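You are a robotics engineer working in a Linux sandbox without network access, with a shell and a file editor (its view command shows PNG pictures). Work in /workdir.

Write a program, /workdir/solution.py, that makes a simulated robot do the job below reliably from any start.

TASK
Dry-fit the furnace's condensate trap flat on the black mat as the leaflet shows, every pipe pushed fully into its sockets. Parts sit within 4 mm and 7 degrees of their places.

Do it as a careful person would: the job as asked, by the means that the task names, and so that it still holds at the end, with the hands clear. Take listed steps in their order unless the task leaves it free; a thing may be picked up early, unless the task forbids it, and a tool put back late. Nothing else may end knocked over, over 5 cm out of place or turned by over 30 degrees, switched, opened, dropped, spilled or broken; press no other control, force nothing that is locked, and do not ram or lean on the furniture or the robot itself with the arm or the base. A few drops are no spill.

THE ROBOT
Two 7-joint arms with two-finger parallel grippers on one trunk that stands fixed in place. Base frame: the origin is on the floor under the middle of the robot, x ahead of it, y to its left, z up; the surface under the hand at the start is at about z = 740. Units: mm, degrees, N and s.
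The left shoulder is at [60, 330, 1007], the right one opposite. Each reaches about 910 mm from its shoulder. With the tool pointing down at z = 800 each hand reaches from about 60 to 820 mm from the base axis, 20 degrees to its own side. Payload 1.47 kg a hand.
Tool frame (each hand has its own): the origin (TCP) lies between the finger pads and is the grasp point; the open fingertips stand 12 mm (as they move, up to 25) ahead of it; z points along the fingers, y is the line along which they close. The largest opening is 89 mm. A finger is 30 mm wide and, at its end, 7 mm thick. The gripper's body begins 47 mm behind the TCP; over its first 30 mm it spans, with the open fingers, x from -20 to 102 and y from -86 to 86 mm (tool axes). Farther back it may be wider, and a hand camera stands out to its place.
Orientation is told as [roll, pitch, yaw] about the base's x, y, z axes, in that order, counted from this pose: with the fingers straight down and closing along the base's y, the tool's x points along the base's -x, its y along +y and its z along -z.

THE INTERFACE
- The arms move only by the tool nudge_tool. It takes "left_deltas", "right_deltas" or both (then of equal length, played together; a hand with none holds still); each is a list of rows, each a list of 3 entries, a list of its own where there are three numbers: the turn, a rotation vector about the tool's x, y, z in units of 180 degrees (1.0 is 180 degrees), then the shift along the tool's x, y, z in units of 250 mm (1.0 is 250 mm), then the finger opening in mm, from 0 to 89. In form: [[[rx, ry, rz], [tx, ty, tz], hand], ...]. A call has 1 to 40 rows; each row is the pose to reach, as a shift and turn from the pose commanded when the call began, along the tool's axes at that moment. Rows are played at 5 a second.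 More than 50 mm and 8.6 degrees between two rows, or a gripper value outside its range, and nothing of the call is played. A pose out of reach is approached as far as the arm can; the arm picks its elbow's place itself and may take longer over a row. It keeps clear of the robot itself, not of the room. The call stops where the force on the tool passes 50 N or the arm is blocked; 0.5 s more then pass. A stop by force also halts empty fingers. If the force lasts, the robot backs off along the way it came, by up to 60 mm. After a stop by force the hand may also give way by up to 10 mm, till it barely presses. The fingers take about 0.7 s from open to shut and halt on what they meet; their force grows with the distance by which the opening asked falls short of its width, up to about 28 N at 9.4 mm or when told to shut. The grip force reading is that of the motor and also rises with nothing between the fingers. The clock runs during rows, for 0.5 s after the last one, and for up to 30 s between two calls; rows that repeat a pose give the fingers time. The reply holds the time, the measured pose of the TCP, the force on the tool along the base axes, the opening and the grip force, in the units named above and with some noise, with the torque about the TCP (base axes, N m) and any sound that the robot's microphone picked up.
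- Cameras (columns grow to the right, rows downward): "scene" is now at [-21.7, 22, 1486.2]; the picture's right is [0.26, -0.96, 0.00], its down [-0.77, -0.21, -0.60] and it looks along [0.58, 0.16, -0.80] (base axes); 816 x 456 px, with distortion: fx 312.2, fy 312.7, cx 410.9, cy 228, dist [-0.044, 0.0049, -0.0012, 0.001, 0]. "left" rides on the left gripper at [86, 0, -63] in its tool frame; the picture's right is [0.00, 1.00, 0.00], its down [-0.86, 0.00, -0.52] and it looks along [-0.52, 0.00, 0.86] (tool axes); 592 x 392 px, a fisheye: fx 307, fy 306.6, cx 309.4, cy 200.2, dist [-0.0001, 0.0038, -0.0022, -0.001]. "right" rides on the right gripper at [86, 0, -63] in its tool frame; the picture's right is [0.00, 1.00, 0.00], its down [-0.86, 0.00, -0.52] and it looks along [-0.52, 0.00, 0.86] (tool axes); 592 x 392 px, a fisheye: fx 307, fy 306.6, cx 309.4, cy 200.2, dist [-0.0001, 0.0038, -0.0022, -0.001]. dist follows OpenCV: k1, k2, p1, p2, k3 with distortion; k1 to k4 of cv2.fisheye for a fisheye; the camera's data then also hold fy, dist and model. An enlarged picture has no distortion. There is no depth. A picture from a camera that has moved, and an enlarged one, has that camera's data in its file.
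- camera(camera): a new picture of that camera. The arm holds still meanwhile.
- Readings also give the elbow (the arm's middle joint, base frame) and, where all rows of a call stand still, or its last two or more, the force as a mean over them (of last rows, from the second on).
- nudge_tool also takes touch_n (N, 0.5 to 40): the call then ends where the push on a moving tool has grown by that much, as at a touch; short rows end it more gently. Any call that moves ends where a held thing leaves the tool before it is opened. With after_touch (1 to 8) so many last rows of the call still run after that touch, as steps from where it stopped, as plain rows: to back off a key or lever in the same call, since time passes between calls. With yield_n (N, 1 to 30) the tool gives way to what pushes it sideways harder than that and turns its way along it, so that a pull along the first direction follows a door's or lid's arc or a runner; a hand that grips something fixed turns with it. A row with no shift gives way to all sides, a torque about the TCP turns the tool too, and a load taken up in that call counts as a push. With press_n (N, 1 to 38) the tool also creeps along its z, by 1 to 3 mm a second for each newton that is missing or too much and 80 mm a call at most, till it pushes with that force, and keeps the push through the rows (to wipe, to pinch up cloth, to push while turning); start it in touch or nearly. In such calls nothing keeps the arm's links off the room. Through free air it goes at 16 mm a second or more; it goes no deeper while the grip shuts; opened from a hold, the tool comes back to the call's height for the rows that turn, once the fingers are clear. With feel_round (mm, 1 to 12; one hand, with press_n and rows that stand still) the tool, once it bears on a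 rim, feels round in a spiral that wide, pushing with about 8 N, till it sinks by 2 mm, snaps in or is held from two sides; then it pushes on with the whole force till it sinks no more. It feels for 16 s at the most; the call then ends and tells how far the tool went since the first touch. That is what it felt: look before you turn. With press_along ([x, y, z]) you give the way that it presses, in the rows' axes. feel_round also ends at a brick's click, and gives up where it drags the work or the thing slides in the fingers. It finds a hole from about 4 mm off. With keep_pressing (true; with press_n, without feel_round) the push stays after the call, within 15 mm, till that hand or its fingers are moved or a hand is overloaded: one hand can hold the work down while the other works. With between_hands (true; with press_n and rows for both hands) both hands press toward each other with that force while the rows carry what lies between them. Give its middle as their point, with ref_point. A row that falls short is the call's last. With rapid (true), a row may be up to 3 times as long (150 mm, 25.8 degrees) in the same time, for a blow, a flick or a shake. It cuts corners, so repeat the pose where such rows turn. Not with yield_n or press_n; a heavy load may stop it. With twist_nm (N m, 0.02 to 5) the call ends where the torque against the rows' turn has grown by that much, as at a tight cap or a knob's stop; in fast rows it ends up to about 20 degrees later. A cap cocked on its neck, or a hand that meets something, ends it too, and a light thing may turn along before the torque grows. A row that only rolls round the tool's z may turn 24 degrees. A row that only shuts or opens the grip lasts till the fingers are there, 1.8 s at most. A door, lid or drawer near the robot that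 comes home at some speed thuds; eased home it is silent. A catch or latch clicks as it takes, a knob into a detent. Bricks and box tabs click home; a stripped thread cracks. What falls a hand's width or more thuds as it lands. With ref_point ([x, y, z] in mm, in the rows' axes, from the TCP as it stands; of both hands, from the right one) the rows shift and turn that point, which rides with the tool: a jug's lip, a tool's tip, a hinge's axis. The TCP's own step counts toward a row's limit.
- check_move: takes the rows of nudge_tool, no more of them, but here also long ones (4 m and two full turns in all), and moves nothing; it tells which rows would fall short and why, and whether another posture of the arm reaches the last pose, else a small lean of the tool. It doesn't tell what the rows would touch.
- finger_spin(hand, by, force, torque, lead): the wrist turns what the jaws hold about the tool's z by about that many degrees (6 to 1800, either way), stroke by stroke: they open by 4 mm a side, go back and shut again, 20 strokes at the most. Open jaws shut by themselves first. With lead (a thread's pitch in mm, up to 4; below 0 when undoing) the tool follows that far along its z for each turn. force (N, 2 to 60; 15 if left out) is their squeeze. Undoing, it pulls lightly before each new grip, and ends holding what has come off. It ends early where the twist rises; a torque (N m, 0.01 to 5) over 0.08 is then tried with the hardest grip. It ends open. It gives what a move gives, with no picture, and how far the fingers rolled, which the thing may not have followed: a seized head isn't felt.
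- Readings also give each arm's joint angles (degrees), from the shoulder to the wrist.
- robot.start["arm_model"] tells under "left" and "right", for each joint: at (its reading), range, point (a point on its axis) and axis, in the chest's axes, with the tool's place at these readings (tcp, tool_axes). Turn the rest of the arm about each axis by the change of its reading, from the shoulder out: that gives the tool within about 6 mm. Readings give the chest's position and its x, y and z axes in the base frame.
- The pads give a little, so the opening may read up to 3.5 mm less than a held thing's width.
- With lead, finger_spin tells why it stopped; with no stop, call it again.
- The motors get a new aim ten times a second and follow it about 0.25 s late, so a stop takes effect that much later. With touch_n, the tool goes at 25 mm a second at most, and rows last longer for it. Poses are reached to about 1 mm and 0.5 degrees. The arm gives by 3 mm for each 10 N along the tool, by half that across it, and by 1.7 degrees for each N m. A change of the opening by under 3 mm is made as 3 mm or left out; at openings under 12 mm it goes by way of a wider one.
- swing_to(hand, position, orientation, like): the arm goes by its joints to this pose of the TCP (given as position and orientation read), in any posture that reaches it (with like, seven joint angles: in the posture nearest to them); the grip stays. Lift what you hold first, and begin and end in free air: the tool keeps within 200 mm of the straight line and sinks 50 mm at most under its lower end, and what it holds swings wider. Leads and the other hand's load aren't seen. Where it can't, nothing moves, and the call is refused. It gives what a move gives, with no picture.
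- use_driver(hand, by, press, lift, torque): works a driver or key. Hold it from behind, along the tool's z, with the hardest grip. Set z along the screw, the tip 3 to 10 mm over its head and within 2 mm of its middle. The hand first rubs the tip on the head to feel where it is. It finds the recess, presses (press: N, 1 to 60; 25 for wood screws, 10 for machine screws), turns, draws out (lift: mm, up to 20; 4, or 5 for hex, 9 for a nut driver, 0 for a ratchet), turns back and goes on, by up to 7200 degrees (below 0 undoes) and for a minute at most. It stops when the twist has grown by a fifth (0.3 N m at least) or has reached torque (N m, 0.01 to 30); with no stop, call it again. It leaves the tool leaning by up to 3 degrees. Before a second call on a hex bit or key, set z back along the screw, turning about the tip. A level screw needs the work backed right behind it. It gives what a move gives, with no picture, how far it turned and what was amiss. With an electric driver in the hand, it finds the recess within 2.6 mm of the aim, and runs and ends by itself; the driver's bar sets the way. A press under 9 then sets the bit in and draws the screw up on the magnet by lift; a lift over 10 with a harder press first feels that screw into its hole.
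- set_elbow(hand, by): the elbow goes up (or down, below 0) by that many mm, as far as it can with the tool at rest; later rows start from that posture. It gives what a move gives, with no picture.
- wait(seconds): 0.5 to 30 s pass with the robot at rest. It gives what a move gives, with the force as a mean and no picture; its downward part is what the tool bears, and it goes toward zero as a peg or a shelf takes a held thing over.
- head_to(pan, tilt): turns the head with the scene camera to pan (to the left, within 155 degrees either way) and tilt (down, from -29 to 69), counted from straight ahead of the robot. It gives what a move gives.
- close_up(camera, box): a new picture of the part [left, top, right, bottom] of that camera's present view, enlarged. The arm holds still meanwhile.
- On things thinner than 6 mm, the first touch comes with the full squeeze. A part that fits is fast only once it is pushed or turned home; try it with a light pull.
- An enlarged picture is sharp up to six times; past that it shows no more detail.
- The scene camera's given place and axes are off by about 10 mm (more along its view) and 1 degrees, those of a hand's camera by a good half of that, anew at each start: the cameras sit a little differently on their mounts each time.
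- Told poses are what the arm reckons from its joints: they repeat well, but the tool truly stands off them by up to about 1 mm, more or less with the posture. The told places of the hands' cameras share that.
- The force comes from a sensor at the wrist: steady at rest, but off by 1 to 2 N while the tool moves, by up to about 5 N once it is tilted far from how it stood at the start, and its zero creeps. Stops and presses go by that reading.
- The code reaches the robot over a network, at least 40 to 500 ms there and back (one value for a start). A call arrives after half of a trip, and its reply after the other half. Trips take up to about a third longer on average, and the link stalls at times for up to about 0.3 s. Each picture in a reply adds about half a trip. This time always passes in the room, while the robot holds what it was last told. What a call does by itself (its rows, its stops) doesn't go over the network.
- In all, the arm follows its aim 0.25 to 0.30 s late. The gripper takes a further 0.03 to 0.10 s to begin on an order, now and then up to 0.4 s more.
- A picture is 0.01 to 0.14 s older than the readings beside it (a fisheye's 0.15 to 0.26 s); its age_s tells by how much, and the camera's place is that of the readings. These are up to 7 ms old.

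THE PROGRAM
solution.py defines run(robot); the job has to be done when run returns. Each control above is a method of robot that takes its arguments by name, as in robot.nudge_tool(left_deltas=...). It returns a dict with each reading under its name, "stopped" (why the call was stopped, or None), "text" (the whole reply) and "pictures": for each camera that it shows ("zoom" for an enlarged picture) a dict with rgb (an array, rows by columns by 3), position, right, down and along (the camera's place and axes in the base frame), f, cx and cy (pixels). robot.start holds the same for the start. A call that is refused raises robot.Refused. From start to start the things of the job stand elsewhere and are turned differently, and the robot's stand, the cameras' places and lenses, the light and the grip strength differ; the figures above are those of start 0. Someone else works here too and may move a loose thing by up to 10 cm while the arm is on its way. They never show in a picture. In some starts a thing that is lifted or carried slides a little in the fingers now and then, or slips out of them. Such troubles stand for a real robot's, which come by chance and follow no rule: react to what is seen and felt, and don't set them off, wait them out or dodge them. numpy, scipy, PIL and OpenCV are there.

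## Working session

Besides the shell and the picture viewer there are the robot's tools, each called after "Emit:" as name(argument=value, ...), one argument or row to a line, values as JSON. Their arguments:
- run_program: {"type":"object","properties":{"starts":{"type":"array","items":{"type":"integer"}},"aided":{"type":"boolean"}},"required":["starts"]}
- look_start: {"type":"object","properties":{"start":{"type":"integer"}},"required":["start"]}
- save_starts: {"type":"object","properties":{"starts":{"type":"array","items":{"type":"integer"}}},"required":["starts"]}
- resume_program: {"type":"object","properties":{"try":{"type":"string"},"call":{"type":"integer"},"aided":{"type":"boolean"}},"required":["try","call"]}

Start 0 reads:
time_s: 0.0
left_position: [381.3, 374.4, 1072.8]
left_orientation: [0.1, -0.1, 0.0]
left_wrist_force: [0.0, 0.0, 0.0]
left_moment: [0.0, 0.0, 0.0]
left_opening: 88.8
left_gripper_force: 0.0
left_joint angles: [-62.3, -41.5, 37.3, 126.1, 23.6, 89.0, 147.0]
left_elbow: [11.8, 170.8, 1254.1]
right_position: [461.9, -25.8, 1002.6]
right_orientation: [-0.1, 0.0, 0.0]
right_wrist_force: [0.0, 0.0, 0.0]
right_moment: [0.0, 0.0, 0.0]
right_opening: 88.8
right_gripper_force: 0.0
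right_joint angles: [20.9, 5.6, 17.0, 104.6, -1.8, 70.1, -141.5]
right_elbow: [128.0, -288.1, 1293.9]
chest position: [-0.0, 0.2, 1007.1]
chest axes: [[1.0, 0.0004, 0.0], [-0.0004, 1.0, 0.0], [0.0, 0.0, 1.0]]
head pan, tilt: [15.3, 52.9]
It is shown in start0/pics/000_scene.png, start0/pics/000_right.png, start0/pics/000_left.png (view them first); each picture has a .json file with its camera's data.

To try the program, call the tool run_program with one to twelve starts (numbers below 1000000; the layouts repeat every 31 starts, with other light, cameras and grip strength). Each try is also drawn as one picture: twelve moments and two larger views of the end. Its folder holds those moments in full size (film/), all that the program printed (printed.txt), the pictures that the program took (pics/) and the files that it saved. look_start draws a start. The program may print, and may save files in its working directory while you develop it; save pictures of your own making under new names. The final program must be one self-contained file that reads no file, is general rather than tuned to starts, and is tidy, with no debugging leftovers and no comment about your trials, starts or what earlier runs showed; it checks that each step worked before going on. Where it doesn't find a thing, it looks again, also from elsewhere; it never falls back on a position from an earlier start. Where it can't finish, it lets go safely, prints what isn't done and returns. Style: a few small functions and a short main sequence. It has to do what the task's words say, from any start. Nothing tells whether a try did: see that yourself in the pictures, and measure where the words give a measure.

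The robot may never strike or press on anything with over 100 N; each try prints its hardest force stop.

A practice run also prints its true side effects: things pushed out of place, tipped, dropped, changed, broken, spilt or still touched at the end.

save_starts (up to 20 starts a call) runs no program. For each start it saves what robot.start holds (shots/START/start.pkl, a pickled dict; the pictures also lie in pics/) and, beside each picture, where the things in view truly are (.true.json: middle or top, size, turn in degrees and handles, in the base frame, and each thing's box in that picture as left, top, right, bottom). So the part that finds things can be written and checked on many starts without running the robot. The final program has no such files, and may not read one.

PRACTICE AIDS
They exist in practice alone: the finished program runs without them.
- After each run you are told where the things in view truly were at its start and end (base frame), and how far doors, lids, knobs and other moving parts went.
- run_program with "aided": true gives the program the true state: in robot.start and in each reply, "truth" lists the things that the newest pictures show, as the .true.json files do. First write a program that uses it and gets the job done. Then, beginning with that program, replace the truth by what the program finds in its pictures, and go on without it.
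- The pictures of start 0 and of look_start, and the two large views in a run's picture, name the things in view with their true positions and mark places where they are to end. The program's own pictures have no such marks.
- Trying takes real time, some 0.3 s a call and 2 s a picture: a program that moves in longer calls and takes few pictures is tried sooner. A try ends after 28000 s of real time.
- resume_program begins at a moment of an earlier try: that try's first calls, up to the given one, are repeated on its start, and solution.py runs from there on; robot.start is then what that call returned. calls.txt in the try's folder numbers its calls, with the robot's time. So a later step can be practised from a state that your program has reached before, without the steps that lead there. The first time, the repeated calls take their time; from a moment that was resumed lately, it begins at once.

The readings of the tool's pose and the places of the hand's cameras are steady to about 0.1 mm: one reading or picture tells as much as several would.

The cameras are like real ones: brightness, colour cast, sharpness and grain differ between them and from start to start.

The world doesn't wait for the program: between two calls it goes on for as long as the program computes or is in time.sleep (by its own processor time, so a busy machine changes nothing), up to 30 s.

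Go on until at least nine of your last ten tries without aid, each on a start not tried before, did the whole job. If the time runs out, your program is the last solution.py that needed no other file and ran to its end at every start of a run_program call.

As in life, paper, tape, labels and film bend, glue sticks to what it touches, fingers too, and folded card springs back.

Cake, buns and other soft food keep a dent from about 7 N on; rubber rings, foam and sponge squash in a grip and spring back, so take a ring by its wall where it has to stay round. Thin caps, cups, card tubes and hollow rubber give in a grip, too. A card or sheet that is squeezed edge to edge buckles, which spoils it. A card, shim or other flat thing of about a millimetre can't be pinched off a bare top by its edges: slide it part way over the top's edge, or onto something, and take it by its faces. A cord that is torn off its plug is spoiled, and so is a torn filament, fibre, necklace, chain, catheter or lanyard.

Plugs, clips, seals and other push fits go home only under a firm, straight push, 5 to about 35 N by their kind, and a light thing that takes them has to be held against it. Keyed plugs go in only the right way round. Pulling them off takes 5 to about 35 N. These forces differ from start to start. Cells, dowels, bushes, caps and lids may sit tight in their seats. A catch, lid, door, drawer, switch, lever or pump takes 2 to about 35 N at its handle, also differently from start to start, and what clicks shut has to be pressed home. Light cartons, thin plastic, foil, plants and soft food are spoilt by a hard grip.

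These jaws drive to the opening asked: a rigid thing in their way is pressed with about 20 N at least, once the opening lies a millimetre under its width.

```bash
cd /workdir; ls -laR . | head -50; cat start0/pics/*.json; nproc; free -g; python3 -c "import numpy, scipy, cv2, PIL; print(numpy.__version__, scipy.__version__, cv2.__version__, PIL.__version__)"
```

```text
.:
total 16
drwxr-xr-x  4 agent agent 4096 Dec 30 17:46 .
drwxr-xr-x 22 root  root  4096 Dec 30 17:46 ..
drwxr-xr-x  2 agent agent 4096 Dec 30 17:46 pics
drwxr-xr-x  3 agent agent 4096 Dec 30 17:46 start0

./pics:
total 8
drwxr-xr-x 2 agent agent 4096 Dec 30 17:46 .
drwxr-xr-x 4 agent agent 4096 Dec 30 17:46 ..

./start0:
total 12
drwxr-xr-x 3 agent agent 4096 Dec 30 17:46 .
drwxr-xr-x 4 agent agent 4096 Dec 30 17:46 ..
drwxr-xr-x 2 agent agent 4096 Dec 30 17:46 pics

./start0/pics:
total 1188
drwxr-xr-x 2 agent agent   4096 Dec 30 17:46 .
drwxr-xr-x 3 agent agent   4096 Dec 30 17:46 ..
-rw-r--r-- 1 agent agent    270 Jan  1  1970 000_left.json
-rw-r--r-- 1 agent agent 373321 Jan  1  1970 000_left.png
-rw-r--r-- 1 agent agent    271 Jan  1  1970 000_right.json
-rw-r--r-- 1 agent agent 298180 Jan  1  1970 000_right.png
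-rw-r--r-- 1 agent agent    270 Jan  1  1970 000_scene.json
-rw-r--r-- 1 agent agent 517623 Jan  1  1970 000_scene.png
{"position": [293.9, 374.8, 1136.5], "right": [-0.0018, 1.0, 0.0021], "down": [0.8548, 0.0005, 0.5188], "along": [0.5188, 0.0028, -0.8548], "f": 307.0, "cx": 309.4, "cy": 200.2, "fy": 306.6, "dist": [-0.0001, 0.0038, -0.0022, -0.001], "model": "fisheye", "age_s": 0.189}{"position": [376.0, -25.6, 1064.4], "right": [-0.0014, 1.0, -0.0001], "down": [0.8555, 0.0013, 0.5178], "along": [0.5178, 0.0006, -0.8555], "f": 307.0, "cx": 309.4, "cy": 200.2, "fy": 306.6, "dist": [-0.0001, 0.0038, -0.0022, -0.001], "model": "fisheye", "age_s": 0.231}{"position": [-21.7, 22.0, 1486.2], "right": [0.2648, -0.9643, 0.0], "down": [-0.7695, -0.2113, -0.6027], "along": [0.5812, 0.1596, -0.798], "f": 312.2, "cx": 410.9, "cy": 228.0, "fy": 312.7, "dist": [-0.044, 0.0049, -0.0012, 0.001, 0], "model": "radial", "age_s": 0.02}2
               total        used        free      shared  buff/cache   available
Mem:               3           0           3           0           0           3
Swap:              0           0           0
2.3.5 1.16.1 4.12.0 12.3.0
```

View /workdir/start0/pics/000_scene.png

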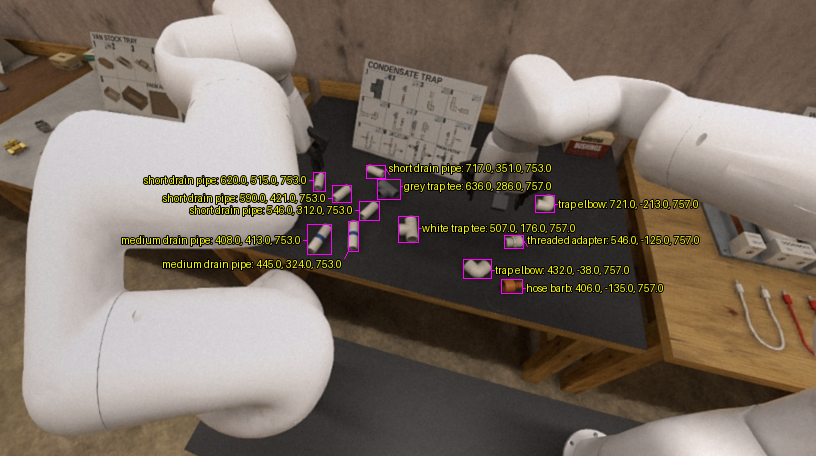

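View /workdir/start0/pics/000_right.png

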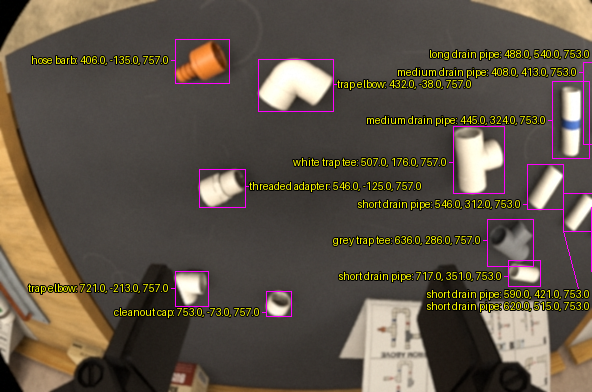

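View /workdir/start0/pics/000_left.png

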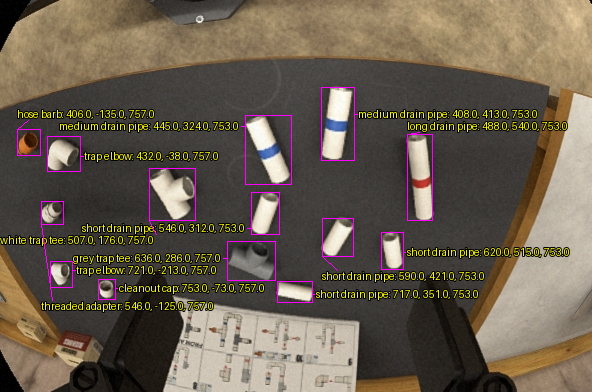

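Emit:
save_starts(
  starts=[0,1,2,3,4,5,6,7,8,9,10,11,12,13,14,15],
)

```text
shots/0: start.pkl, pics/000_scene.true.json, pics/000_right.true.json, pics/000_left.true.json
shots/1: start.pkl, pics/000_scene.true.json, pics/000_right.true.json, pics/000_left.true.json
shots/2: start.pkl, pics/000_scene.true.json, pics/000_right.true.json, pics/000_left.true.json
shots/3: start.pkl, pics/000_scene.true.json, pics/000_right.true.json, pics/000_left.true.json
shots/4: start.pkl, pics/000_scene.true.json, pics/000_right.true.json, pics/000_left.true.json
shots/5: start.pkl, pics/000_scene.true.json, pics/000_right.true.json, pics/000_left.true.json
shots/6: start.pkl, pics/000_scene.true.json, pics/000_right.true.json, pics/000_left.true.json
shots/7: start.pkl, pics/000_scene.true.json, pics/000_right.true.json, pics/000_left.true.json
shots/8: start.pkl, pics/000_scene.true.json, pics/000_right.true.json, pics/000_left.true.json
shots/9: start.pkl, pics/000_scene.true.json, pics/000_right.true.json, pics/000_left.true.json
shots/10: start.pkl, pics/000_scene.true.json, pics/000_right.true.json, pics/000_left.true.json
shots/11: start.pkl, pics/000_scene.true.json, pics/000_right.true.json, pics/000_left.true.json
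shots/12: start.pkl, pics/000_scene.true.json, pics/000_right.true.json, pics/000_left.true.json
shots/13: start.pkl, pics/000_scene.true.json, pics/000_right.true.json, pics/000_left.true.json
shots/14: start.pkl, pics/000_scene.true.json, pics/000_right.true.json, pics/000_left.true.json
shots/15: start.pkl, pics/000_scene.true.json, pics/000_right.true.json, pics/000_left.true.json
```

Emit:
look_start(
  start=1,
)

```text
time_s: 0.0
left_position: [381.1, 90.2, 1071.4]
left_orientation: [0.1, 0.0, 0.0]
left_wrist_force: [0.0, 0.0, 0.0]
left_moment: [0.0, 0.0, 0.0]
left_opening: 88.8
left_gripper_force: 0.0
left_joint angles: [49.8, -15.5, -11.2, 115.5, -3.0, 79.8, -140.5]
left_elbow: [49.0, 357.9, 1303.0]
right_position: [446.0, -219.6, 1052.9]
right_orientation: [0.0, 0.0, 0.0]
right_wrist_force: [0.0, 0.0, 0.0]
right_moment: [0.0, 0.0, 0.0]
right_opening: 88.8
right_gripper_force: 0.0
right_joint angles: [98.3, -42.4, -59.3, 116.0, -35.5, 89.2, -132.4]
right_elbow: [131.1, -498.9, 1241.0]
chest position: [0.1, -0.0, 1007.2]
chest axes: [[1.0, 0.0004, 0.0], [-0.0004, 1.0, 0.0], [0.0, 0.0, 1.0]]
head pan, tilt: [7.0, 55.4]
pictures: runs/002_start1/pics/000_scene.png, runs/002_start1/pics/000_right.png, runs/002_start1/pics/000_left.png
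```

```bash
cd /workdir; ls -R shots/0 runs; cat shots/0/pics/000_left.true.json; echo; python3 -c "
import pickle
s=pickle.load(open('shots/0/start.pkl','rb'))
for k,v in s.items():
    if k=='pictures':
        for c,p in v.items(): print(c,{a:(b if a!='rgb' else b.shape) for a,b in p.items()})
    else: print(k,repr(v))
"
```

```text
runs:
002_start1

runs/002_start1:
pics

runs/002_start1/pics:
000_left.json
000_left.png
000_right.json
000_right.png
000_scene.json
000_scene.png

shots/0:
pics
start.pkl

shots/0/pics:
000_left.json
000_left.png
000_left.true.json
000_right.json
000_right.png
000_right.true.json
000_scene.json
000_scene.png
000_scene.true.json
{"time_s": 0.0, "things": [{"name": "grey trap tee", "centre": [636.0, 286.0, 757.0], "size": [53.0, 72.0, 33.0], "yaw": 149.0, "tilt": 0, "foot_top_z": [740.0, 773.0], "box": [227, 241, 275, 280]}, {"name": "long drain pipe", "centre": [488.0, 540.0, 753.0], "size": [26.0, 26.0, 130.0], "yaw": -74.0, "tilt": 90, "foot_top_z": [740.0, 766.0], "box": [407, 134, 432, 220]}, {"name": "trap elbow", "centre": [432.0, -38.0, 757.0], "size": [53.0, 53.0, 33.0], "yaw": -34.0, "tilt": 0, "foot_top_z": [740.0, 773.0], "box": [47, 136, 80, 171]}, {"name": "short drain pipe", "centre": [546.0, 312.0, 753.0], "size": [26.0, 26.0, 60.0], "yaw": -110.0, "tilt": 90, "foot_top_z": [740.0, 766.0], "box": [251, 192, 279, 234]}, {"name": "trap elbow", "centre": [721.0, -213.0, 757.0], "size": [53.0, 53.0, 33.0], "yaw": 0.0, "tilt": 0, "foot_top_z": [740.0, 773.0], "box": [50, 261, 72, 287]}, {"name": "medium drain pipe", "centre": [445.0, 324.0, 753.0], "size": [26.0, 26.0, 90.0], "yaw": -71.0, "tilt": 90, "foot_top_z": [740.0, 766.0], "box": [245, 115, 291, 184]}, {"name": "white trap tee", "centre": [507.0, 176.0, 757.0], "size":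 [53.0, 72.0, 33.0], "yaw": 109.0, "tilt": 0, "foot_top_z": [740.0, 773.0], "box": [149, 168, 195, 220]}, {"name": "medium drain pipe", "centre": [408.0, 413.0, 753.0], "size": [26.0, 26.0, 90.0], "yaw": -96.0, "tilt": 90, "foot_top_z": [740.0, 766.0], "box": [321, 87, 354, 160]}, {"name": "short drain pipe", "centre": [590.0, 421.0, 753.0], "size": [26.0, 26.0, 60.0], "yaw": -113.0, "tilt": 90, "foot_top_z": [740.0, 766.0], "box": [322, 218, 353, 256]}, {"name": "hose barb", "centre": [406.0, -135.0, 757.0], "size": [33.0, 33.0, 48.0], "yaw": -69.0, "tilt": 90, "foot_top_z": [740.0, 773.0], "box": [17, 129, 40, 155]}, {"name": "short drain pipe", "centre": [620.0, 515.0, 753.0], "size": [26.0, 26.0, 60.0], "yaw": -74.0, "tilt": 90, "foot_top_z": [740.0, 766.0], "box": [381, 232, 403, 269]}, {"name": "cleanout cap", "centre": [753.0, -73.0, 757.0], "size": [34.0, 34.0, 24.0], "yaw": -111.0, "tilt": 91, "foot_top_z": [740.0, 774.0], "box": [98, 279, 115, 299]}, {"name": "short drain pipe", "centre": [717.0, 351.0, 753.0], "size": [26.0, 26.0, 60.0], "yaw": -16.0, "tilt": 90, "foot_top_z": [740.0, 766.0], "box": [277, 281, 312, 302]}, {"name": "threaded adapter", "centre": [546.0, -125.0, 757.0], "size": [33.0, 33.0, 45.0], "yaw": -66.0, "tilt": 90, "foot_top_z": [740.0, 773.0], "box": [41, 201, 63, 224]}]}
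stopped None
text 'time_s: 0.0\nleft_position: [381.3, 374.4, 1072.8]\nleft_orientation: [0.1, -0.1, 0.0]\nleft_wrist_force: [0.0, 0.0, 0.0]\nleft_moment: [0.0, 0.0, 0.0]\nleft_opening: 88.8\nleft_gripper_force: 0.0\nleft_joint angles: [-62.3, -41.5, 37.3, 126.1, 23.6, 89.0, 147.0]\nleft_elbow: [11.8, 170.8, 1254.1]\nright_position: [461.9, -25.8, 1002.6]\nright_orientation: [-0.1, 0.0, 0.0]\nright_wrist_force: [0.0, 0.0, 0.0]\nright_moment: [0.0, 0.0, 0.0]\nright_opening: 88.8\nright_gripper_force: 0.0\nright_joint angles: [20.9, 5.6, 17.0, 104.6, -1.8, 70.1, -141.5]\nright_elbow: [128.0, -288.1, 1293.9]\nchest position: [-0.0, 0.2, 1007.1]\nchest axes: [[1.0, 0.0004, 0.0], [-0.0004, 1.0, 0.0], [0.0, 0.0, 1.0]]\nhead pan, tilt: [15.3, 52.9]'
time_s 0.0
left_position [381.3, 374.4, 1072.8]
left_orientation [0.1, -0.1, 0.0]
left_wrist_force [0.0, 0.0, 0.0]
left_moment [0.0, 0.0, 0.0]
left_opening 88.8
left_gripper_force 0.0
left_joint angles [-62.3, -41.5, 37.3, 126.1, 23.6, 89.0, 147.0]
left_elbow [11.8, 170.8, 1254.1]
right_position [461.9, -25.8, 1002.6]
right_orientation [-0.1, 0.0, 0.0]
right_wrist_force [0.0, 0.0, 0.0]
right_moment [0.0, 0.0, 0.0]
right_opening 88.8
right_gripper_force 0.0
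right_joint angles [20.9, 5.6, 17.0, 104.6, -1.8, 70.1, -141.5]
right_elbow [128.0, -288.1, 1293.9]
chest position [-0.0, 0.2, 1007.1]
chest axes [[1.0, 0.0004, 0.0], [-0.0004, 1.0, 0.0], [0.0, 0.0, 1.0]]
head pan, tilt [15.3, 52.9]
scene {'position': array([ -21.7,   22. , 1486.2]), 'right': array([ 0.2648, -0.9643,  0.    ]), 'down': array([-0.7695, -0.2113, -0.6027]), 'along': array([ 0.5812,  0.1596, -0.798 ]), 'f': 312.2, 'cx': 410.9, 'cy': 228.0, 'fy': 312.7, 'dist': array([-0.044 ,  0.0049, -0.0012,  0.001 ,  0.    ]), 'model': 'radial', 'age_s': 0.02, 'rgb': (456, 816, 3)}
right {'position': array([ 376. ,  -25.6, 1064.4]), 'right': array([-1.4e-03,  1.0e+00, -1.0e-04]), 'down': array([0.8555, 0.0013, 0.5178]), 'along': array([ 5.178e-01,  6.000e-04, -8.555e-01]), 'f': 307.0, 'cx': 309.4, 'cy': 200.2, 'fy': 306.6, 'dist': array([-0.0001,  0.0038, -0.0022, -0.001 ]), 'model': 'fisheye', 'age_s': 0.231, 'rgb': (392, 592, 3)}
left {'position': array([ 293.9,  374.8, 1136.5]), 'right': array([-0.0018,  1.    ,  0.0021]), 'down': array([8.548e-01, 5.000e-04, 5.188e-01]), 'along': array([ 0.5188,  0.0028, -0.8548]), 'f': 307.0, 'cx': 309.4, 'cy': 200.2, 'fy': 306.6, 'dist': array([-0.0001,  0.0038, -0.0022, -0.001 ]), 'model': 'fisheye', 'age_s': 0.189, 'rgb': (392, 592, 3)}
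arm_model {'left': {'at': [-62.3, -41.47, 37.25, 126.13, 23.6, 88.99, 146.99], 'range': [[-175.0, 175.0], [-116.0, 118.0], [-175.0, 175.0], [-3.0, 181.0], [-175.0, 175.0], [-95.0, 178.0], [-175.0, 175.0]], 'point': [[60.0, 330.0, 0.0], [60.0, 330.0, 0.0], [-30.2, 158.2, 219.6], [12.5, 171.2, 247.2], [317.5, 332.4, 312.7], [317.5, 332.4, 312.7], [381.3, 373.9, 215.8]], 'axis': [[0.0, 0.0, -1.0], [-0.8854, 0.4649, 0.0], [0.3078, 0.5863, -0.7493], [-0.4939, 0.7716, 0.4008], [-0.8383, -0.545, 0.0162], [-0.545, 0.8384, 0.0005], [-0.0009, -0.0012, 1.0]], 'slides': [False, False, False, False, False, False, False], 'tcp': [381.5, 374.1, 66.0], 'tool_axes': [[-1.0, -0.0003, -0.0009], [-0.0003, 1.0, 0.0012], [0.0009, 0.0012, -1.0]]}, 'right': {'at': [20.93, 5.62, 16.99, 104.59, -1.8, 70.09, -141.54], 'range': [[-175.0, 175.0], [-116.0, 118.0], [-175.0, 175.0], [-3.0, 181.0], [-175.0, 175.0], [-95.0, 178.0], [-175.0, 175.0]], 'point': [[60.0, -330.0, 0.0], [60.0, -330.0, 0.0], [86.8, -319.7, 291.6], [128.0, -287.6, 286.7], [402.3, -72.8, 242.6], [402.3, -72.8, 242.6], [461.8, -25.7, 145.5]], 'axis': [[0.0, 0.0, 1.0], [-0.3573, 0.934, 0.0], [0.0915, 0.035, 0.9952], [-0.6133, 0.7893, 0.0286], [0.7362, 0.5844, -0.3414], [-0.622, 0.7831, -0.0008], [-0.0001, -0.0012, -1.0]], 'slides': [False, False, False, False, False, False, False], 'tcp': [461.8, -25.8, -4.3], 'tool_axes': [[-1.0, 0.0, 0.0001], [0.0, 1.0, -0.0012], [-0.0001, -0.0012, -1.0]]}}
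```

View /workdir/runs/002_start1/pics/000_scene.png

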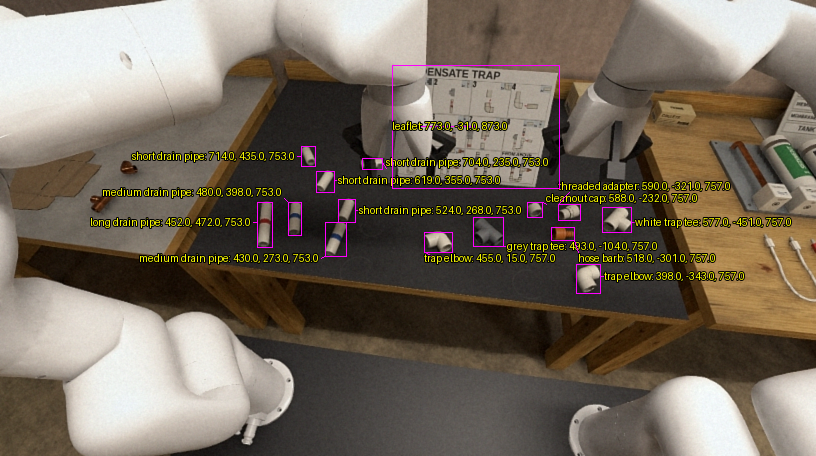

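```bash
cd /workdir; cat > solution.py <<'E'
import numpy as np
def run(robot):
    print([m for m in dir(robot) if not m.startswith('_')])
    r=robot.close_up(camera="scene", box=[345,50,495,185])
    print(r['text']); print({k:(v if k!='rgb' else v.shape) for k,v in r['pictures']['zoom'].items()})
    r=robot.close_up(camera="scene", box=[355,55,425,120])
    r=robot.close_up(camera="scene", box=[415,65,490,130])
    r=robot.close_up(camera="scene", box=[350,105,420,170])
    r=robot.close_up(camera="scene", box=[410,115,485,185])
    r=robot.close_up(camera="left", box=[150,270,380,392])
    print({k:(v if k!='rgb' else v.shape) for k,v in r['pictures']['zoom'].items()})
    r=robot.close_up(camera="right", box=[160,20,350,130])
    print({k:(v if k!='rgb' else v.shape) for k,v in r['pictures']['zoom'].items()})
    r=robot.nudge_tool(right_deltas=[[[0,0,0],[0,0,-0.1],89]])
    print(r['text']); print(r.keys(), r['pictures'].keys())
    print(robot.start.get('truth'))
E
```

```text
(no output)
```

Emit:
run_program(
  starts=[0],
  aided=true,
)

```text
start 0: the program ran to its end; ended at 4 s after 8 calls; force stops 0; side effects: none; picture: runs/003_start0/film.png
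truly, at the start (base frame, mm): grey trap tee middle [636.0, 286.0, 757.0], turned 149.0 degrees; long drain pipe middle [488.0, 540.0, 753.0], turned -74.0 degrees; trap elbow middle [432.0, -38.0, 757.0], turned -34.0 degrees; short drain pipe middle [546.0, 312.0, 753.0], turned -110.0 degrees; trap elbow middle [721.0, -213.0, 757.0], turned 0.0 degrees; medium drain pipe middle [445.0, 324.0, 753.0], turned -71.0 degrees; white trap tee middle [507.0, 176.0, 757.0], turned 109.0 degrees; medium drain pipe middle [408.0, 413.0, 753.0], turned -96.0 degrees; short drain pipe middle [590.0, 421.0, 753.0], turned -113.0 degrees; hose barb middle [406.0, -135.0, 757.0], turned -69.0 degrees; short drain pipe middle [620.0, 515.0, 753.0], turned -74.0 degrees; cleanout cap middle [753.0, -73.0, 757.0], turned -111.0 degrees; short drain pipe middle [717.0, 351.0, 753.0], turned -16.0 degrees; threaded adapter middle [546.0, -125.0, 757.0], turned -66.0 degrees
truly, at the end (base frame, mm): grey trap tee middle [636.0, 286.0, 757.0], turned 149.0 degrees; long drain pipe middle [488.0, 540.0, 753.0], turned -74.0 degrees; trap elbow middle [432.0, -38.0, 757.0], turned -34.0 degrees; short drain pipe middle [546.0, 312.0, 753.0], turned -110.0 degrees; trap elbow middle [721.0, -213.0, 757.0], turned 0.0 degrees; medium drain pipe middle [445.0, 324.0, 753.0], turned -71.0 degrees; white trap tee middle [507.0, 176.0, 757.0], turned 109.0 degrees; medium drain pipe middle [408.0, 413.0, 753.0], turned -96.0 degrees; short drain pipe middle [590.0, 421.0, 753.0], turned -113.0 degrees; hose barb middle [406.0, -135.0, 757.0], turned -69.0 degrees; short drain pipe middle [620.0, 515.0, 753.0], turned -74.0 degrees; cleanout cap middle [753.0, -73.0, 757.0], turned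 -111.0 degrees; short drain pipe middle [717.0, 351.0, 753.0], turned -16.0 degrees; threaded adapter middle [546.0, -125.0, 757.0], turned -66.0 degrees
s(['stopped', 'text', 'time_s', 'left_position', 'left_orientation', 'left_wrist_force', 'left_moment', 'left_opening', 'left_gripper_force', 'left_joint angles', 'left_elbow', 'right_position', 'right_orientation', 'right_wrist_force', 'right_moment', 'right_opening', 'right_gripper_force', 'right_joint angles', 'right_elbow', "right joints allow a turn about the tool's z of", 'chest position', 'chest axes', 'head pan, tilt', 'truth', 'pictures']) dict_keys([])
[{'name': 'grey trap tee', 'centre': [636.0, 286.0, 757.0], 'size': [53.0, 72.0, 33.0], 'yaw': 149.0, 'tilt': 0, 'foot_top_z': [740.0, 773.0]}, {'name': 'long drain pipe', 'centre': [488.0, 540.0, 753.0], 'size': [26.0, 26.0, 130.0], 'yaw': -74.0, 'tilt': 90, 'foot_top_z': [740.0, 766.0]}, {'name': 'trap elbow', 'centre': [432.0, -38.0, 757.0], 'size': [53.0, 53.0, 33.0], 'yaw': -34.0, 'tilt': 0, 'foot_top_z': [740.0, 773.0]}, {'name': 'short drain pipe', 'centre': [546.0, 312.0, 753.0], 'size': [26.0, 26.0, 60.0], 'yaw': -110.0, 'tilt': 90, 'foot_top_z': [740.0, 766.0]}, {'name': 'trap elbow', 'centre': [721.0, -213.0, 757.0], 'size': [53.0, 53.0, 33.0], 'yaw': 0.0, 'tilt': 0, 'foot_top_z': [740.0, 773.0]}, {'name': 'medium drain pipe', 'centre': [445.0, 324.0, 753.0], 'size': [26.0, 26.0, 90.0], 'yaw': -71.0, 'tilt': 90, 'foot_top_z': [740.0, 766.0]}, {'name': 'white trap tee', 'centre': [507.0, 176.0, 757.0], 'size': [53.0, 72.0, 33.0], 'yaw': 109.0, 'tilt': 0, 'foot_top_z': [740.0, 773.0]}, {'name': 'medium drain pipe', 'centre': [408.0, 413.0, 753.0], 'size': [26.0, 26.0, 90.0], 'yaw': -96.0, 'tilt': 90, 'foot_top_z': [740.0, 766.0]}, {'name': 'short drain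 pipe', 'centre': [590.0, 421.0, 753.0], 'size': [26.0, 26.0, 60.0], 'yaw': -113.0, 'tilt': 90, 'foot_top_z': [740.0, 766.0]}, {'name': 'hose barb', 'centre': [406.0, -135.0, 757.0], 'size': [33.0, 33.0, 48.0], 'yaw': -69.0, 'tilt': 90, 'foot_top_z': [740.0, 773.0]}, {'name': 'short drain pipe', 'centre': [620.0, 515.0, 753.0], 'size': [26.0, 26.0, 60.0], 'yaw': -74.0, 'tilt': 90, 'foot_top_z': [740.0, 766.0]}, {'name': 'cleanout cap', 'centre': [753.0, -73.0, 757.0], 'size': [34.0, 34.0, 24.0], 'yaw': -111.0, 'tilt': 91, 'foot_top_z': [740.0, 774.0]}, {'name': 'short drain pipe', 'centre': [717.0, 351.0, 753.0], 'size': [26.0, 26.0, 60.0], 'yaw': -16.0, 'tilt': 90, 'foot_top_z': [740.0, 766.0]}, {'name': 'threaded adapter', 'centre': [546.0, -125.0, 757.0], 'size': [33.0, 33.0, 45.0], 'yaw': -66.0, 'tilt': 90, 'foot_top_z': [740.0, 773.0]}]
```

```bash
cd /workdir; ls -R runs/003_start0; cat runs/003_start0/printed.txt | cut -c1-700; cat runs/003_start0/calls.txt
```

```text
runs/003_start0:
calls.txt
film
film.png
pics
printed.txt
solution.py

runs/003_start0/film:
00_0s.png
01_0s.png
02_0s.png
03_0s.png
04_0s.png
05_0s.png
06_4s.png
07_4s.png
08_4s.png
09_4s.png
10_4s.png
11_4s.png

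runs/003_start0/pics:
000_left.json
000_left.png
000_right.json
000_right.png
000_scene.json
000_scene.png
001_zoom.json
001_zoom.png
002_zoom.json
002_zoom.png
003_zoom.json
003_zoom.png
004_zoom.json
004_zoom.png
005_zoom.json
005_zoom.png
006_zoom.json
006_zoom.png
007_zoom.json
007_zoom.png
['Refused', 'start']
3.29 times; it has an f, cx and cy of its own
{'position': array([ -21.6,   22. , 1486.2]), 'right': array([ 0.2644, -0.9644,  0.    ]), 'down': array([-0.7696, -0.211 , -0.6027]), 'along': array([ 0.5812,  0.1594, -0.798 ]), 'f': 1028.4, 'cx': 377.9, 'cy': 593.9, 'age_s': 0.043, 'rgb': (453, 816, 3)}
{'position': array([ 294. ,  374.7, 1136.4]), 'right': array([-0.0018,  1.    ,  0.0021]), 'down': array([8.549e-01, 5.000e-04, 5.188e-01]), 'along': array([ 0.5188,  0.0028, -0.8549]), 'f': 626.2, 'cx': 422.0, 'cy': -31.5, 'age_s': 0.188, 'rgb': (592, 592, 3)}
{'position': array([ 376. ,  -25.6, 1064.4]), 'right': array([-1.4e-03,  1.0e+00, -1.0e-04]), 'down': array([0.8555, 0.0012, 0.5178]), 'along': array([ 5.178e-01,  6.000e-04, -8.555e-01]), 'f': 779.0, 'cx': 474.1, 'cy': 673.8, 'age_s': 0.221, 'rgb': (592, 592, 3)}
time_s: 4.2
left_position: [381.5, 374.2, 1072.8]
left_orientation: [0.1, 0.0, 0.0]
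left_wrist_force: [0.0, 0.0, 0.1]
left_moment: [-0.01, -0.01, -0.01]
left_opening: 88.8
left_gripper_force: 0.0
left_joint angles: [-62.3, -41.5, 37.3, 126.1, 23.6, 89.0, 147.0]
left_elbow: [12.9, 170.9, 1253.9]
right_position: [461.2, -26.3, 1027.8]
right_orientation: [-0.1, 0.0, 0.0]
right_wrist_force: [0.1, -0.2, -0.2]
right_moment: [0.02, 0.02, 0.0]
right_opening: 88.8
right_gripper_force: 0.1
right_joint angles: [20.9, 5.0, 17.1, 101.2, -1.6, 74.1, -141.7]
right_elbow: [125.0, -289.0, 1293.9]
right joints allow a turn about the tool's z of: [310.0, -30.0]
chest position: [-0.0, 0.2, 1007.1]
chest axes: [[1.0, 0.0, 0.0], [0.0, 1.0, 0.0], [0.0, 0.0, 1.0]]
head pan, tilt: [15.3, 52.9]
dict_keys(['stopped', 'text', 'time_s', 'left_position', 'left_orientation', 'left_wrist_force', 'left_moment', 'left_opening', 'left_gripper_force', 'left_joint angles', 'left_elbow', 'right_position', 'right_orientation', 'right_wrist_force', 'right_moment', 'right_opening', 'right_gripper_force', 'right_joint angles', 'right_elbow', "right joints allow a turn about the tool's z of", 'chest position', 'chest axes', 'head pan, tilt', 'truth', 'pictures']) dict_keys([])
[{'name': 'grey trap tee', 'centre': [636.0, 286.0, 757.0], 'size': [53.0, 72.0, 33.0], 'yaw': 149.0, 'tilt': 0, 'foot_top_z': [740.0, 773.0]}, {'name': 'long drain pipe', 'centre': [488.0, 540.0, 753.0], 'size': [26.0, 26.0, 130.0], 'yaw': -74.0, 'tilt': 90, 'foot_top_z': [740.0, 766.0]}, {'name': 'trap elbow', 'centre': [432.0, -38.0, 757.0], 'size': [53.0, 53.0, 33.0], 'yaw': -34.0, 'tilt': 0, 'foot_top_z': [740.0, 773.0]}, {'name': 'short drain pipe', 'centre': [546.0, 312.0, 753.0], 'size': [26.0, 26.0, 60.0], 'yaw': -110.0, 'tilt': 90, 'foot_top_z': [740.0, 766.0]}, {'name': 'trap elbow', 'centre': [721.0, -213.0, 757.0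], 'size': [53.0, 53.0, 33.0], 'yaw': 0.0, 'tilt': 0, 'foot_top_z':
1 0.2 s close_up
2 0.6 s close_up
3 1.2 s close_up
4 1.6 s close_up
5 2.1 s close_up
6 2.6 s close_up
7 3.0 s close_up
8 4.2 s nudge_tool
```

View /workdir/runs/003_start0/film.png

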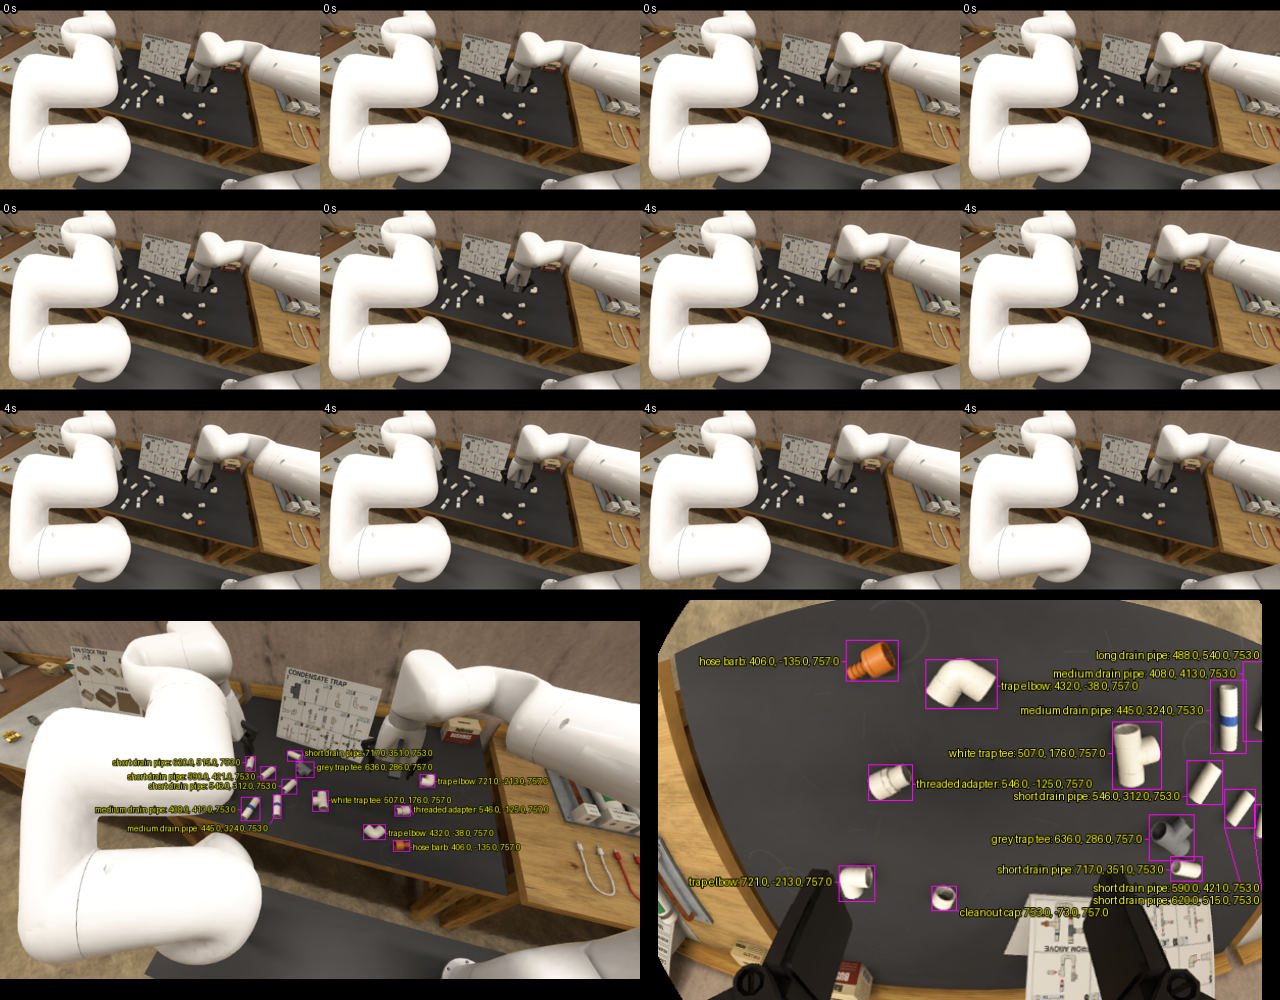

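View /workdir/runs/003_start0/pics/001_zoom.png

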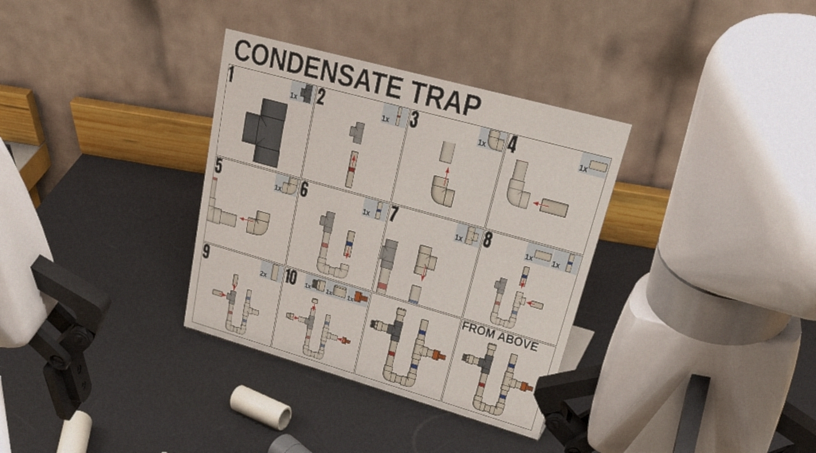

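View /workdir/runs/003_start0/pics/005_zoom.png

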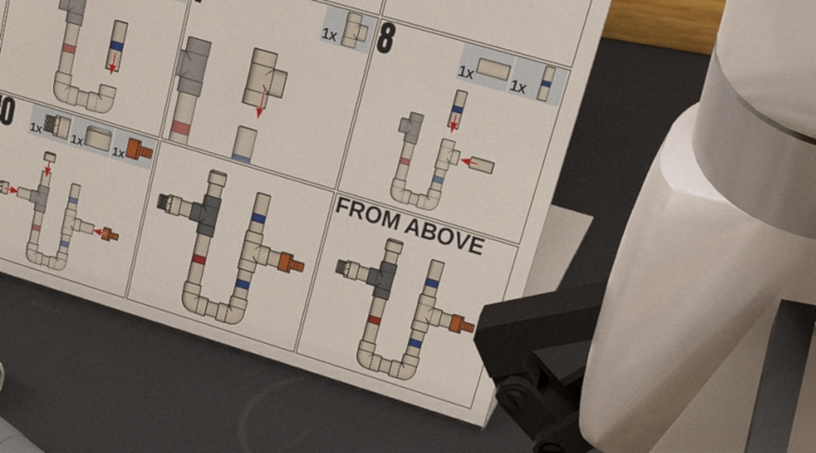

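View /workdir/runs/003_start0/pics/007_zoom.png

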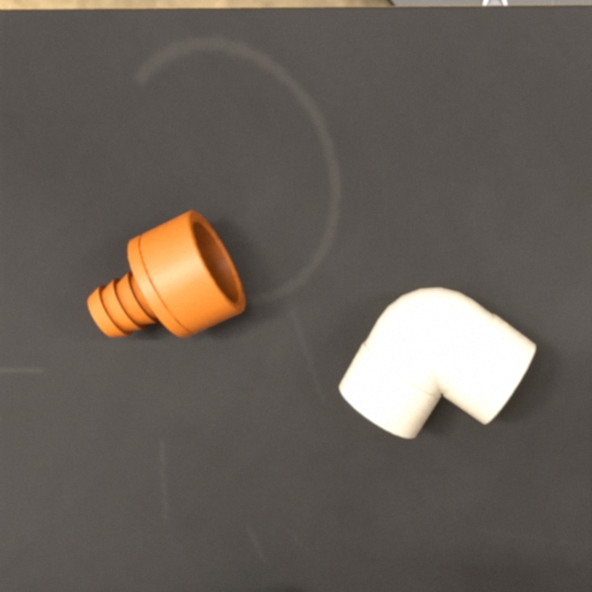

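```bash
cd /workdir; mkdir -p tmp; cat > tmp/m1.py <<'E'
import pickle, numpy as np, cv2, json
ims=[]
for s in range(16):
    st=pickle.load(open(f'shots/{s}/start.pkl','rb'))
    im=st['pictures']['scene']['rgb'][:340,100:740].copy()
    cv2.putText(im,str(s),(5,25),0,0.9,(255,255,0),2)
    ims.append(im)
for k in range(2):
    g=np.vstack([np.hstack(ims[k*8+i*2:k*8+i*2+2]) for i in range(4)])
    cv2.imwrite(f'tmp/scenes{k}.png',g[:,:,::-1])
for s in range(16):
    d={}
    for c in ['scene','left','right']:
        for t in json.load(open(f'shots/{s}/pics/000_{c}.true.json'))['things']:
            d[(t['name'],tuple(t['centre']))]=t
    st=pickle.load(open(f'shots/{s}/start.pkl','rb'))
    print(s,len(d),st['left_position'],st['right_position'],st['chest position'],st['head pan, tilt'], st['left_joint angles'], st['right_joint angles'])
    print('   ',' '.join(f"{k[0].split()[0][:5]}{k[0].split()[-1][:3]}({int(k[1][0])},{int(k[1][1])},{int(k[1][2])}|{int(t['yaw'])},{t['tilt']})" for k,t in sorted(d.items())))
    for k,t in d.items():
        if k[0]=='leaflet': print('   ',t)
E
python3 tmp/m1.py
```

```text
0 14 [381.3, 374.4, 1072.8] [461.9, -25.8, 1002.6] [-0.0, 0.2, 1007.1] [15.3, 52.9] [-62.3, -41.5, 37.3, 126.1, 23.6, 89.0, 147.0] [20.9, 5.6, 17.0, 104.6, -1.8, 70.1, -141.5]
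    cleancap(753,-73,757|-111,91) greytee(636,286,757|149,0) hosebar(406,-135,757|-69,90) longpip(488,540,753|-74,90) mediupip(408,413,753|-96,90) mediupip(445,324,753|-71,90) shortpip(546,312,753|-110,90) shortpip(590,421,753|-113,90) shortpip(620,515,753|-74,90) shortpip(717,351,753|-16,90) threaada(546,-125,757|-66,90) trapelb(432,-38,757|-34,0) trapelb(721,-213,757|0,0) whitetee(507,176,757|109,0)
1 15 [381.1, 90.2, 1071.4] [446.0, -219.6, 1052.9] [0.1, -0.0, 1007.2] [7.0, 55.4] [49.8, -15.5, -11.2, 115.5, -3.0, 79.8, -140.5] [98.3, -42.4, -59.3, 116.0, -35.5, 89.2, -132.4]
    cleancap(588,-232,757|-70,91) greytee(493,-104,757|136,0) hosebar(518,-301,757|-85,90) leafllea(773,-31,873|-89,0) longpip(452,472,753|-73,90) mediupip(430,273,753|-95,90) mediupip(480,398,753|-75,90) shortpip(524,268,753|-96,90) shortpip(619,355,753|-101,90) shortpip(704,235,753|12,90) shortpip(714,435,753|-56,90) threaada(590,-321,757|-60,90) trapelb(398,-343,757|-157,0) trapelb(455,15,757|121,0) whitetee(577,-451,757|-130,0)
    {'name': 'leaflet', 'centre': [773.0, -31.0, 873.0], 'size': [420.0, 193.0, 265.0], 'yaw': -89.0, 'tilt': 0, 'foot_top_z': [740.0, 1005.0], 'box': [293, 234, 570, 439]}
2 14 [421.0, 192.4, 1062.2] [366.5, -137.9, 1089.0] [0.0, -0.0, 1007.2] [-6.9, 55.8] [38.5, -18.7, -14.8, 119.5, -4.8, 78.7, -154.6] [59.3, -24.5, -21.3, 118.9, -8.7, 84.2, -139.3]
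    cleancap(589,-308,757|-104,91) greytee(514,-33,757|-14,0) hosebar(583,-387,757|-56,90) longpip(459,397,753|-84,90) mediupip(442,347,753|-87,90) mediupip(510,154,753|-104,90) shortpip(503,238,753|-99,90) shortpip(608,244,753|-105,90) shortpip(670,354,753|-98,90) shortpip(749,222,753|7,90) threaada(516,-255,757|-94,90) trapelb(474,-154,757|-118,0) trapelb(606,-473,757|42,0) whitetee(606,-161,757|-180,0)
3 14 [341.6, 615.0, 1058.9] [503.5, -200.8, 994.4] [0.2, -0.1, 1006.8] [3.5, 49.4] [-54.2, -15.5, 7.8, 117.7, 2.1, 77.6, 132.8] [-71.0, 30.3, 100.9, 113.5, -30.9, 75.1, -139.7]
    cleancap(809,-64,757|-125,91) greytee(735,57,757|-12,0) hosebar(626,-191,757|-70,90) longpip(598,527,753|-106,90) mediupip(494,402,753|-64,90) mediupip(618,286,753|-64,90) shortpip(609,424,753|-109,90) shortpip(713,422,753|-92,90) shortpip(715,355,753|-111,90) shortpip(722,277,753|18,90) threaada(830,-201,757|-77,90) trapelb(537,133,757|16,0) trapelb(649,-34,757|-104,0) whitetee(618,-392,757|-155,0)
4 14 [422.7, 188.3, 1076.6] [491.2, -224.2, 1004.6] [-0.1, -0.1, 1007.2] [7.1, 50.4] [38.5, -18.0, -14.4, 116.6, -4.4, 80.9, -154.5] [99.4, -30.2, -72.2, 116.0, -29.4, 76.0, -142.5]
    cleancap(612,-159,757|-89,91) greytee(737,-203,757|149,0) hosebar(442,-297,757|-108,90) longpip(412,459,753|-93,90) mediupip(492,402,753|-103,90) mediupip(571,263,753|-63,90) shortpip(574,338,753|-97,90) shortpip(610,394,753|-108,90) shortpip(662,311,753|12,90) shortpip(708,481,753|-108,90) threaada(522,-209,757|-118,90) trapelb(525,-138,757|97,0) trapelb(694,-33,757|-100,0) whitetee(593,101,757|74,0)
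5 14 [394.6, 243.8, 1097.9] [439.8, -142.8, 1021.4] [-0.2, 0.2, 1006.9] [9.2, 55.3] [86.1, -45.1, -45.4, 117.7, -30.6, 96.4, -133.4] [83.4, -17.6, -50.7, 118.8, -14.2, 73.0, -142.0]
    cleancap(613,-175,757|-55,91) greytee(662,73,757|-61,0) hosebar(431,-202,757|-76,90) longpip(377,459,753|-76,90) mediupip(426,281,753|-108,90) mediupip(448,360,753|-98,90) shortpip(489,176,753|-68,90) shortpip(547,258,753|-74,90) shortpip(548,349,753|-26,90) shortpip(637,423,753|-111,90) threaada(603,-327,757|-94,90) trapelb(388,-36,757|102,0) trapelb(405,-402,757|-175,0) whitetee(522,56,757|134,0)
6 14 [357.8, 157.3, 1089.3] [445.0, -126.0, 1053.9] [0.1, 0.2, 1007.0] [8.3, 53.3] [61.6, -28.9, -23.5, 121.4, -11.2, 85.5, -138.5] [43.0, -8.7, -13.9, 111.8, -2.2, 76.8, -150.3]
    cleancap(537,-146,757|-73,91) greytee(606,114,757|-166,0) hosebar(605,-357,757|-84,90) longpip(502,404,753|-85,90) mediupip(457,319,753|-85,90) mediupip(465,257,753|-103,90) shortpip(592,292,753|-66,90) shortpip(637,192,753|-98,90) shortpip(672,321,753|-87,90) shortpip(715,227,753|-4,90) threaada(580,-245,757|-60,90) trapelb(434,-71,757|-51,0) trapelb(695,-199,757|-49,0) whitetee(454,68,757|-133,0)
7 14 [473.2, 262.1, 1021.9] [457.3, -70.6, 1029.0] [0.2, -0.1, 1006.9] [11.3, 48.1] [74.0, -22.4, -55.7, 119.4, -19.1, 74.6, -154.4] [29.1, -0.9, 3.9, 107.7, 0.1, 73.2, -146.9]
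    cleancap(768,-6,757|-106,91) greytee(636,218,757|-120,0) hosebar(663,-226,757|-87,90) longpip(597,553,753|-100,90) mediupip(526,333,753|-112,90) mediupip(554,466,753|-107,90) shortpip(670,402,753|-125,90) shortpip(729,277,753|-86,90) shortpip(794,370,753|-20,90) shortpip(833,529,753|-76,90) threaada(653,-111,757|-63,90) trapelb(560,-313,757|170,0) trapelb(645,108,757|-24,0) whitetee(636,-10,757|31,0)Traceback (most recent call last):
  File "/workdir/tmp/m1.py", line 17, in <module>
    print(s,len(d),st['left_position'],st['right_position'],st['chest position'],st['head pan, tilt'], st['left_joint angles'], st['right_joint angles'])
                                                                                 ~~^^^^^^^^^^^^^^^^^^
KeyError: 'head pan, tilt'
```

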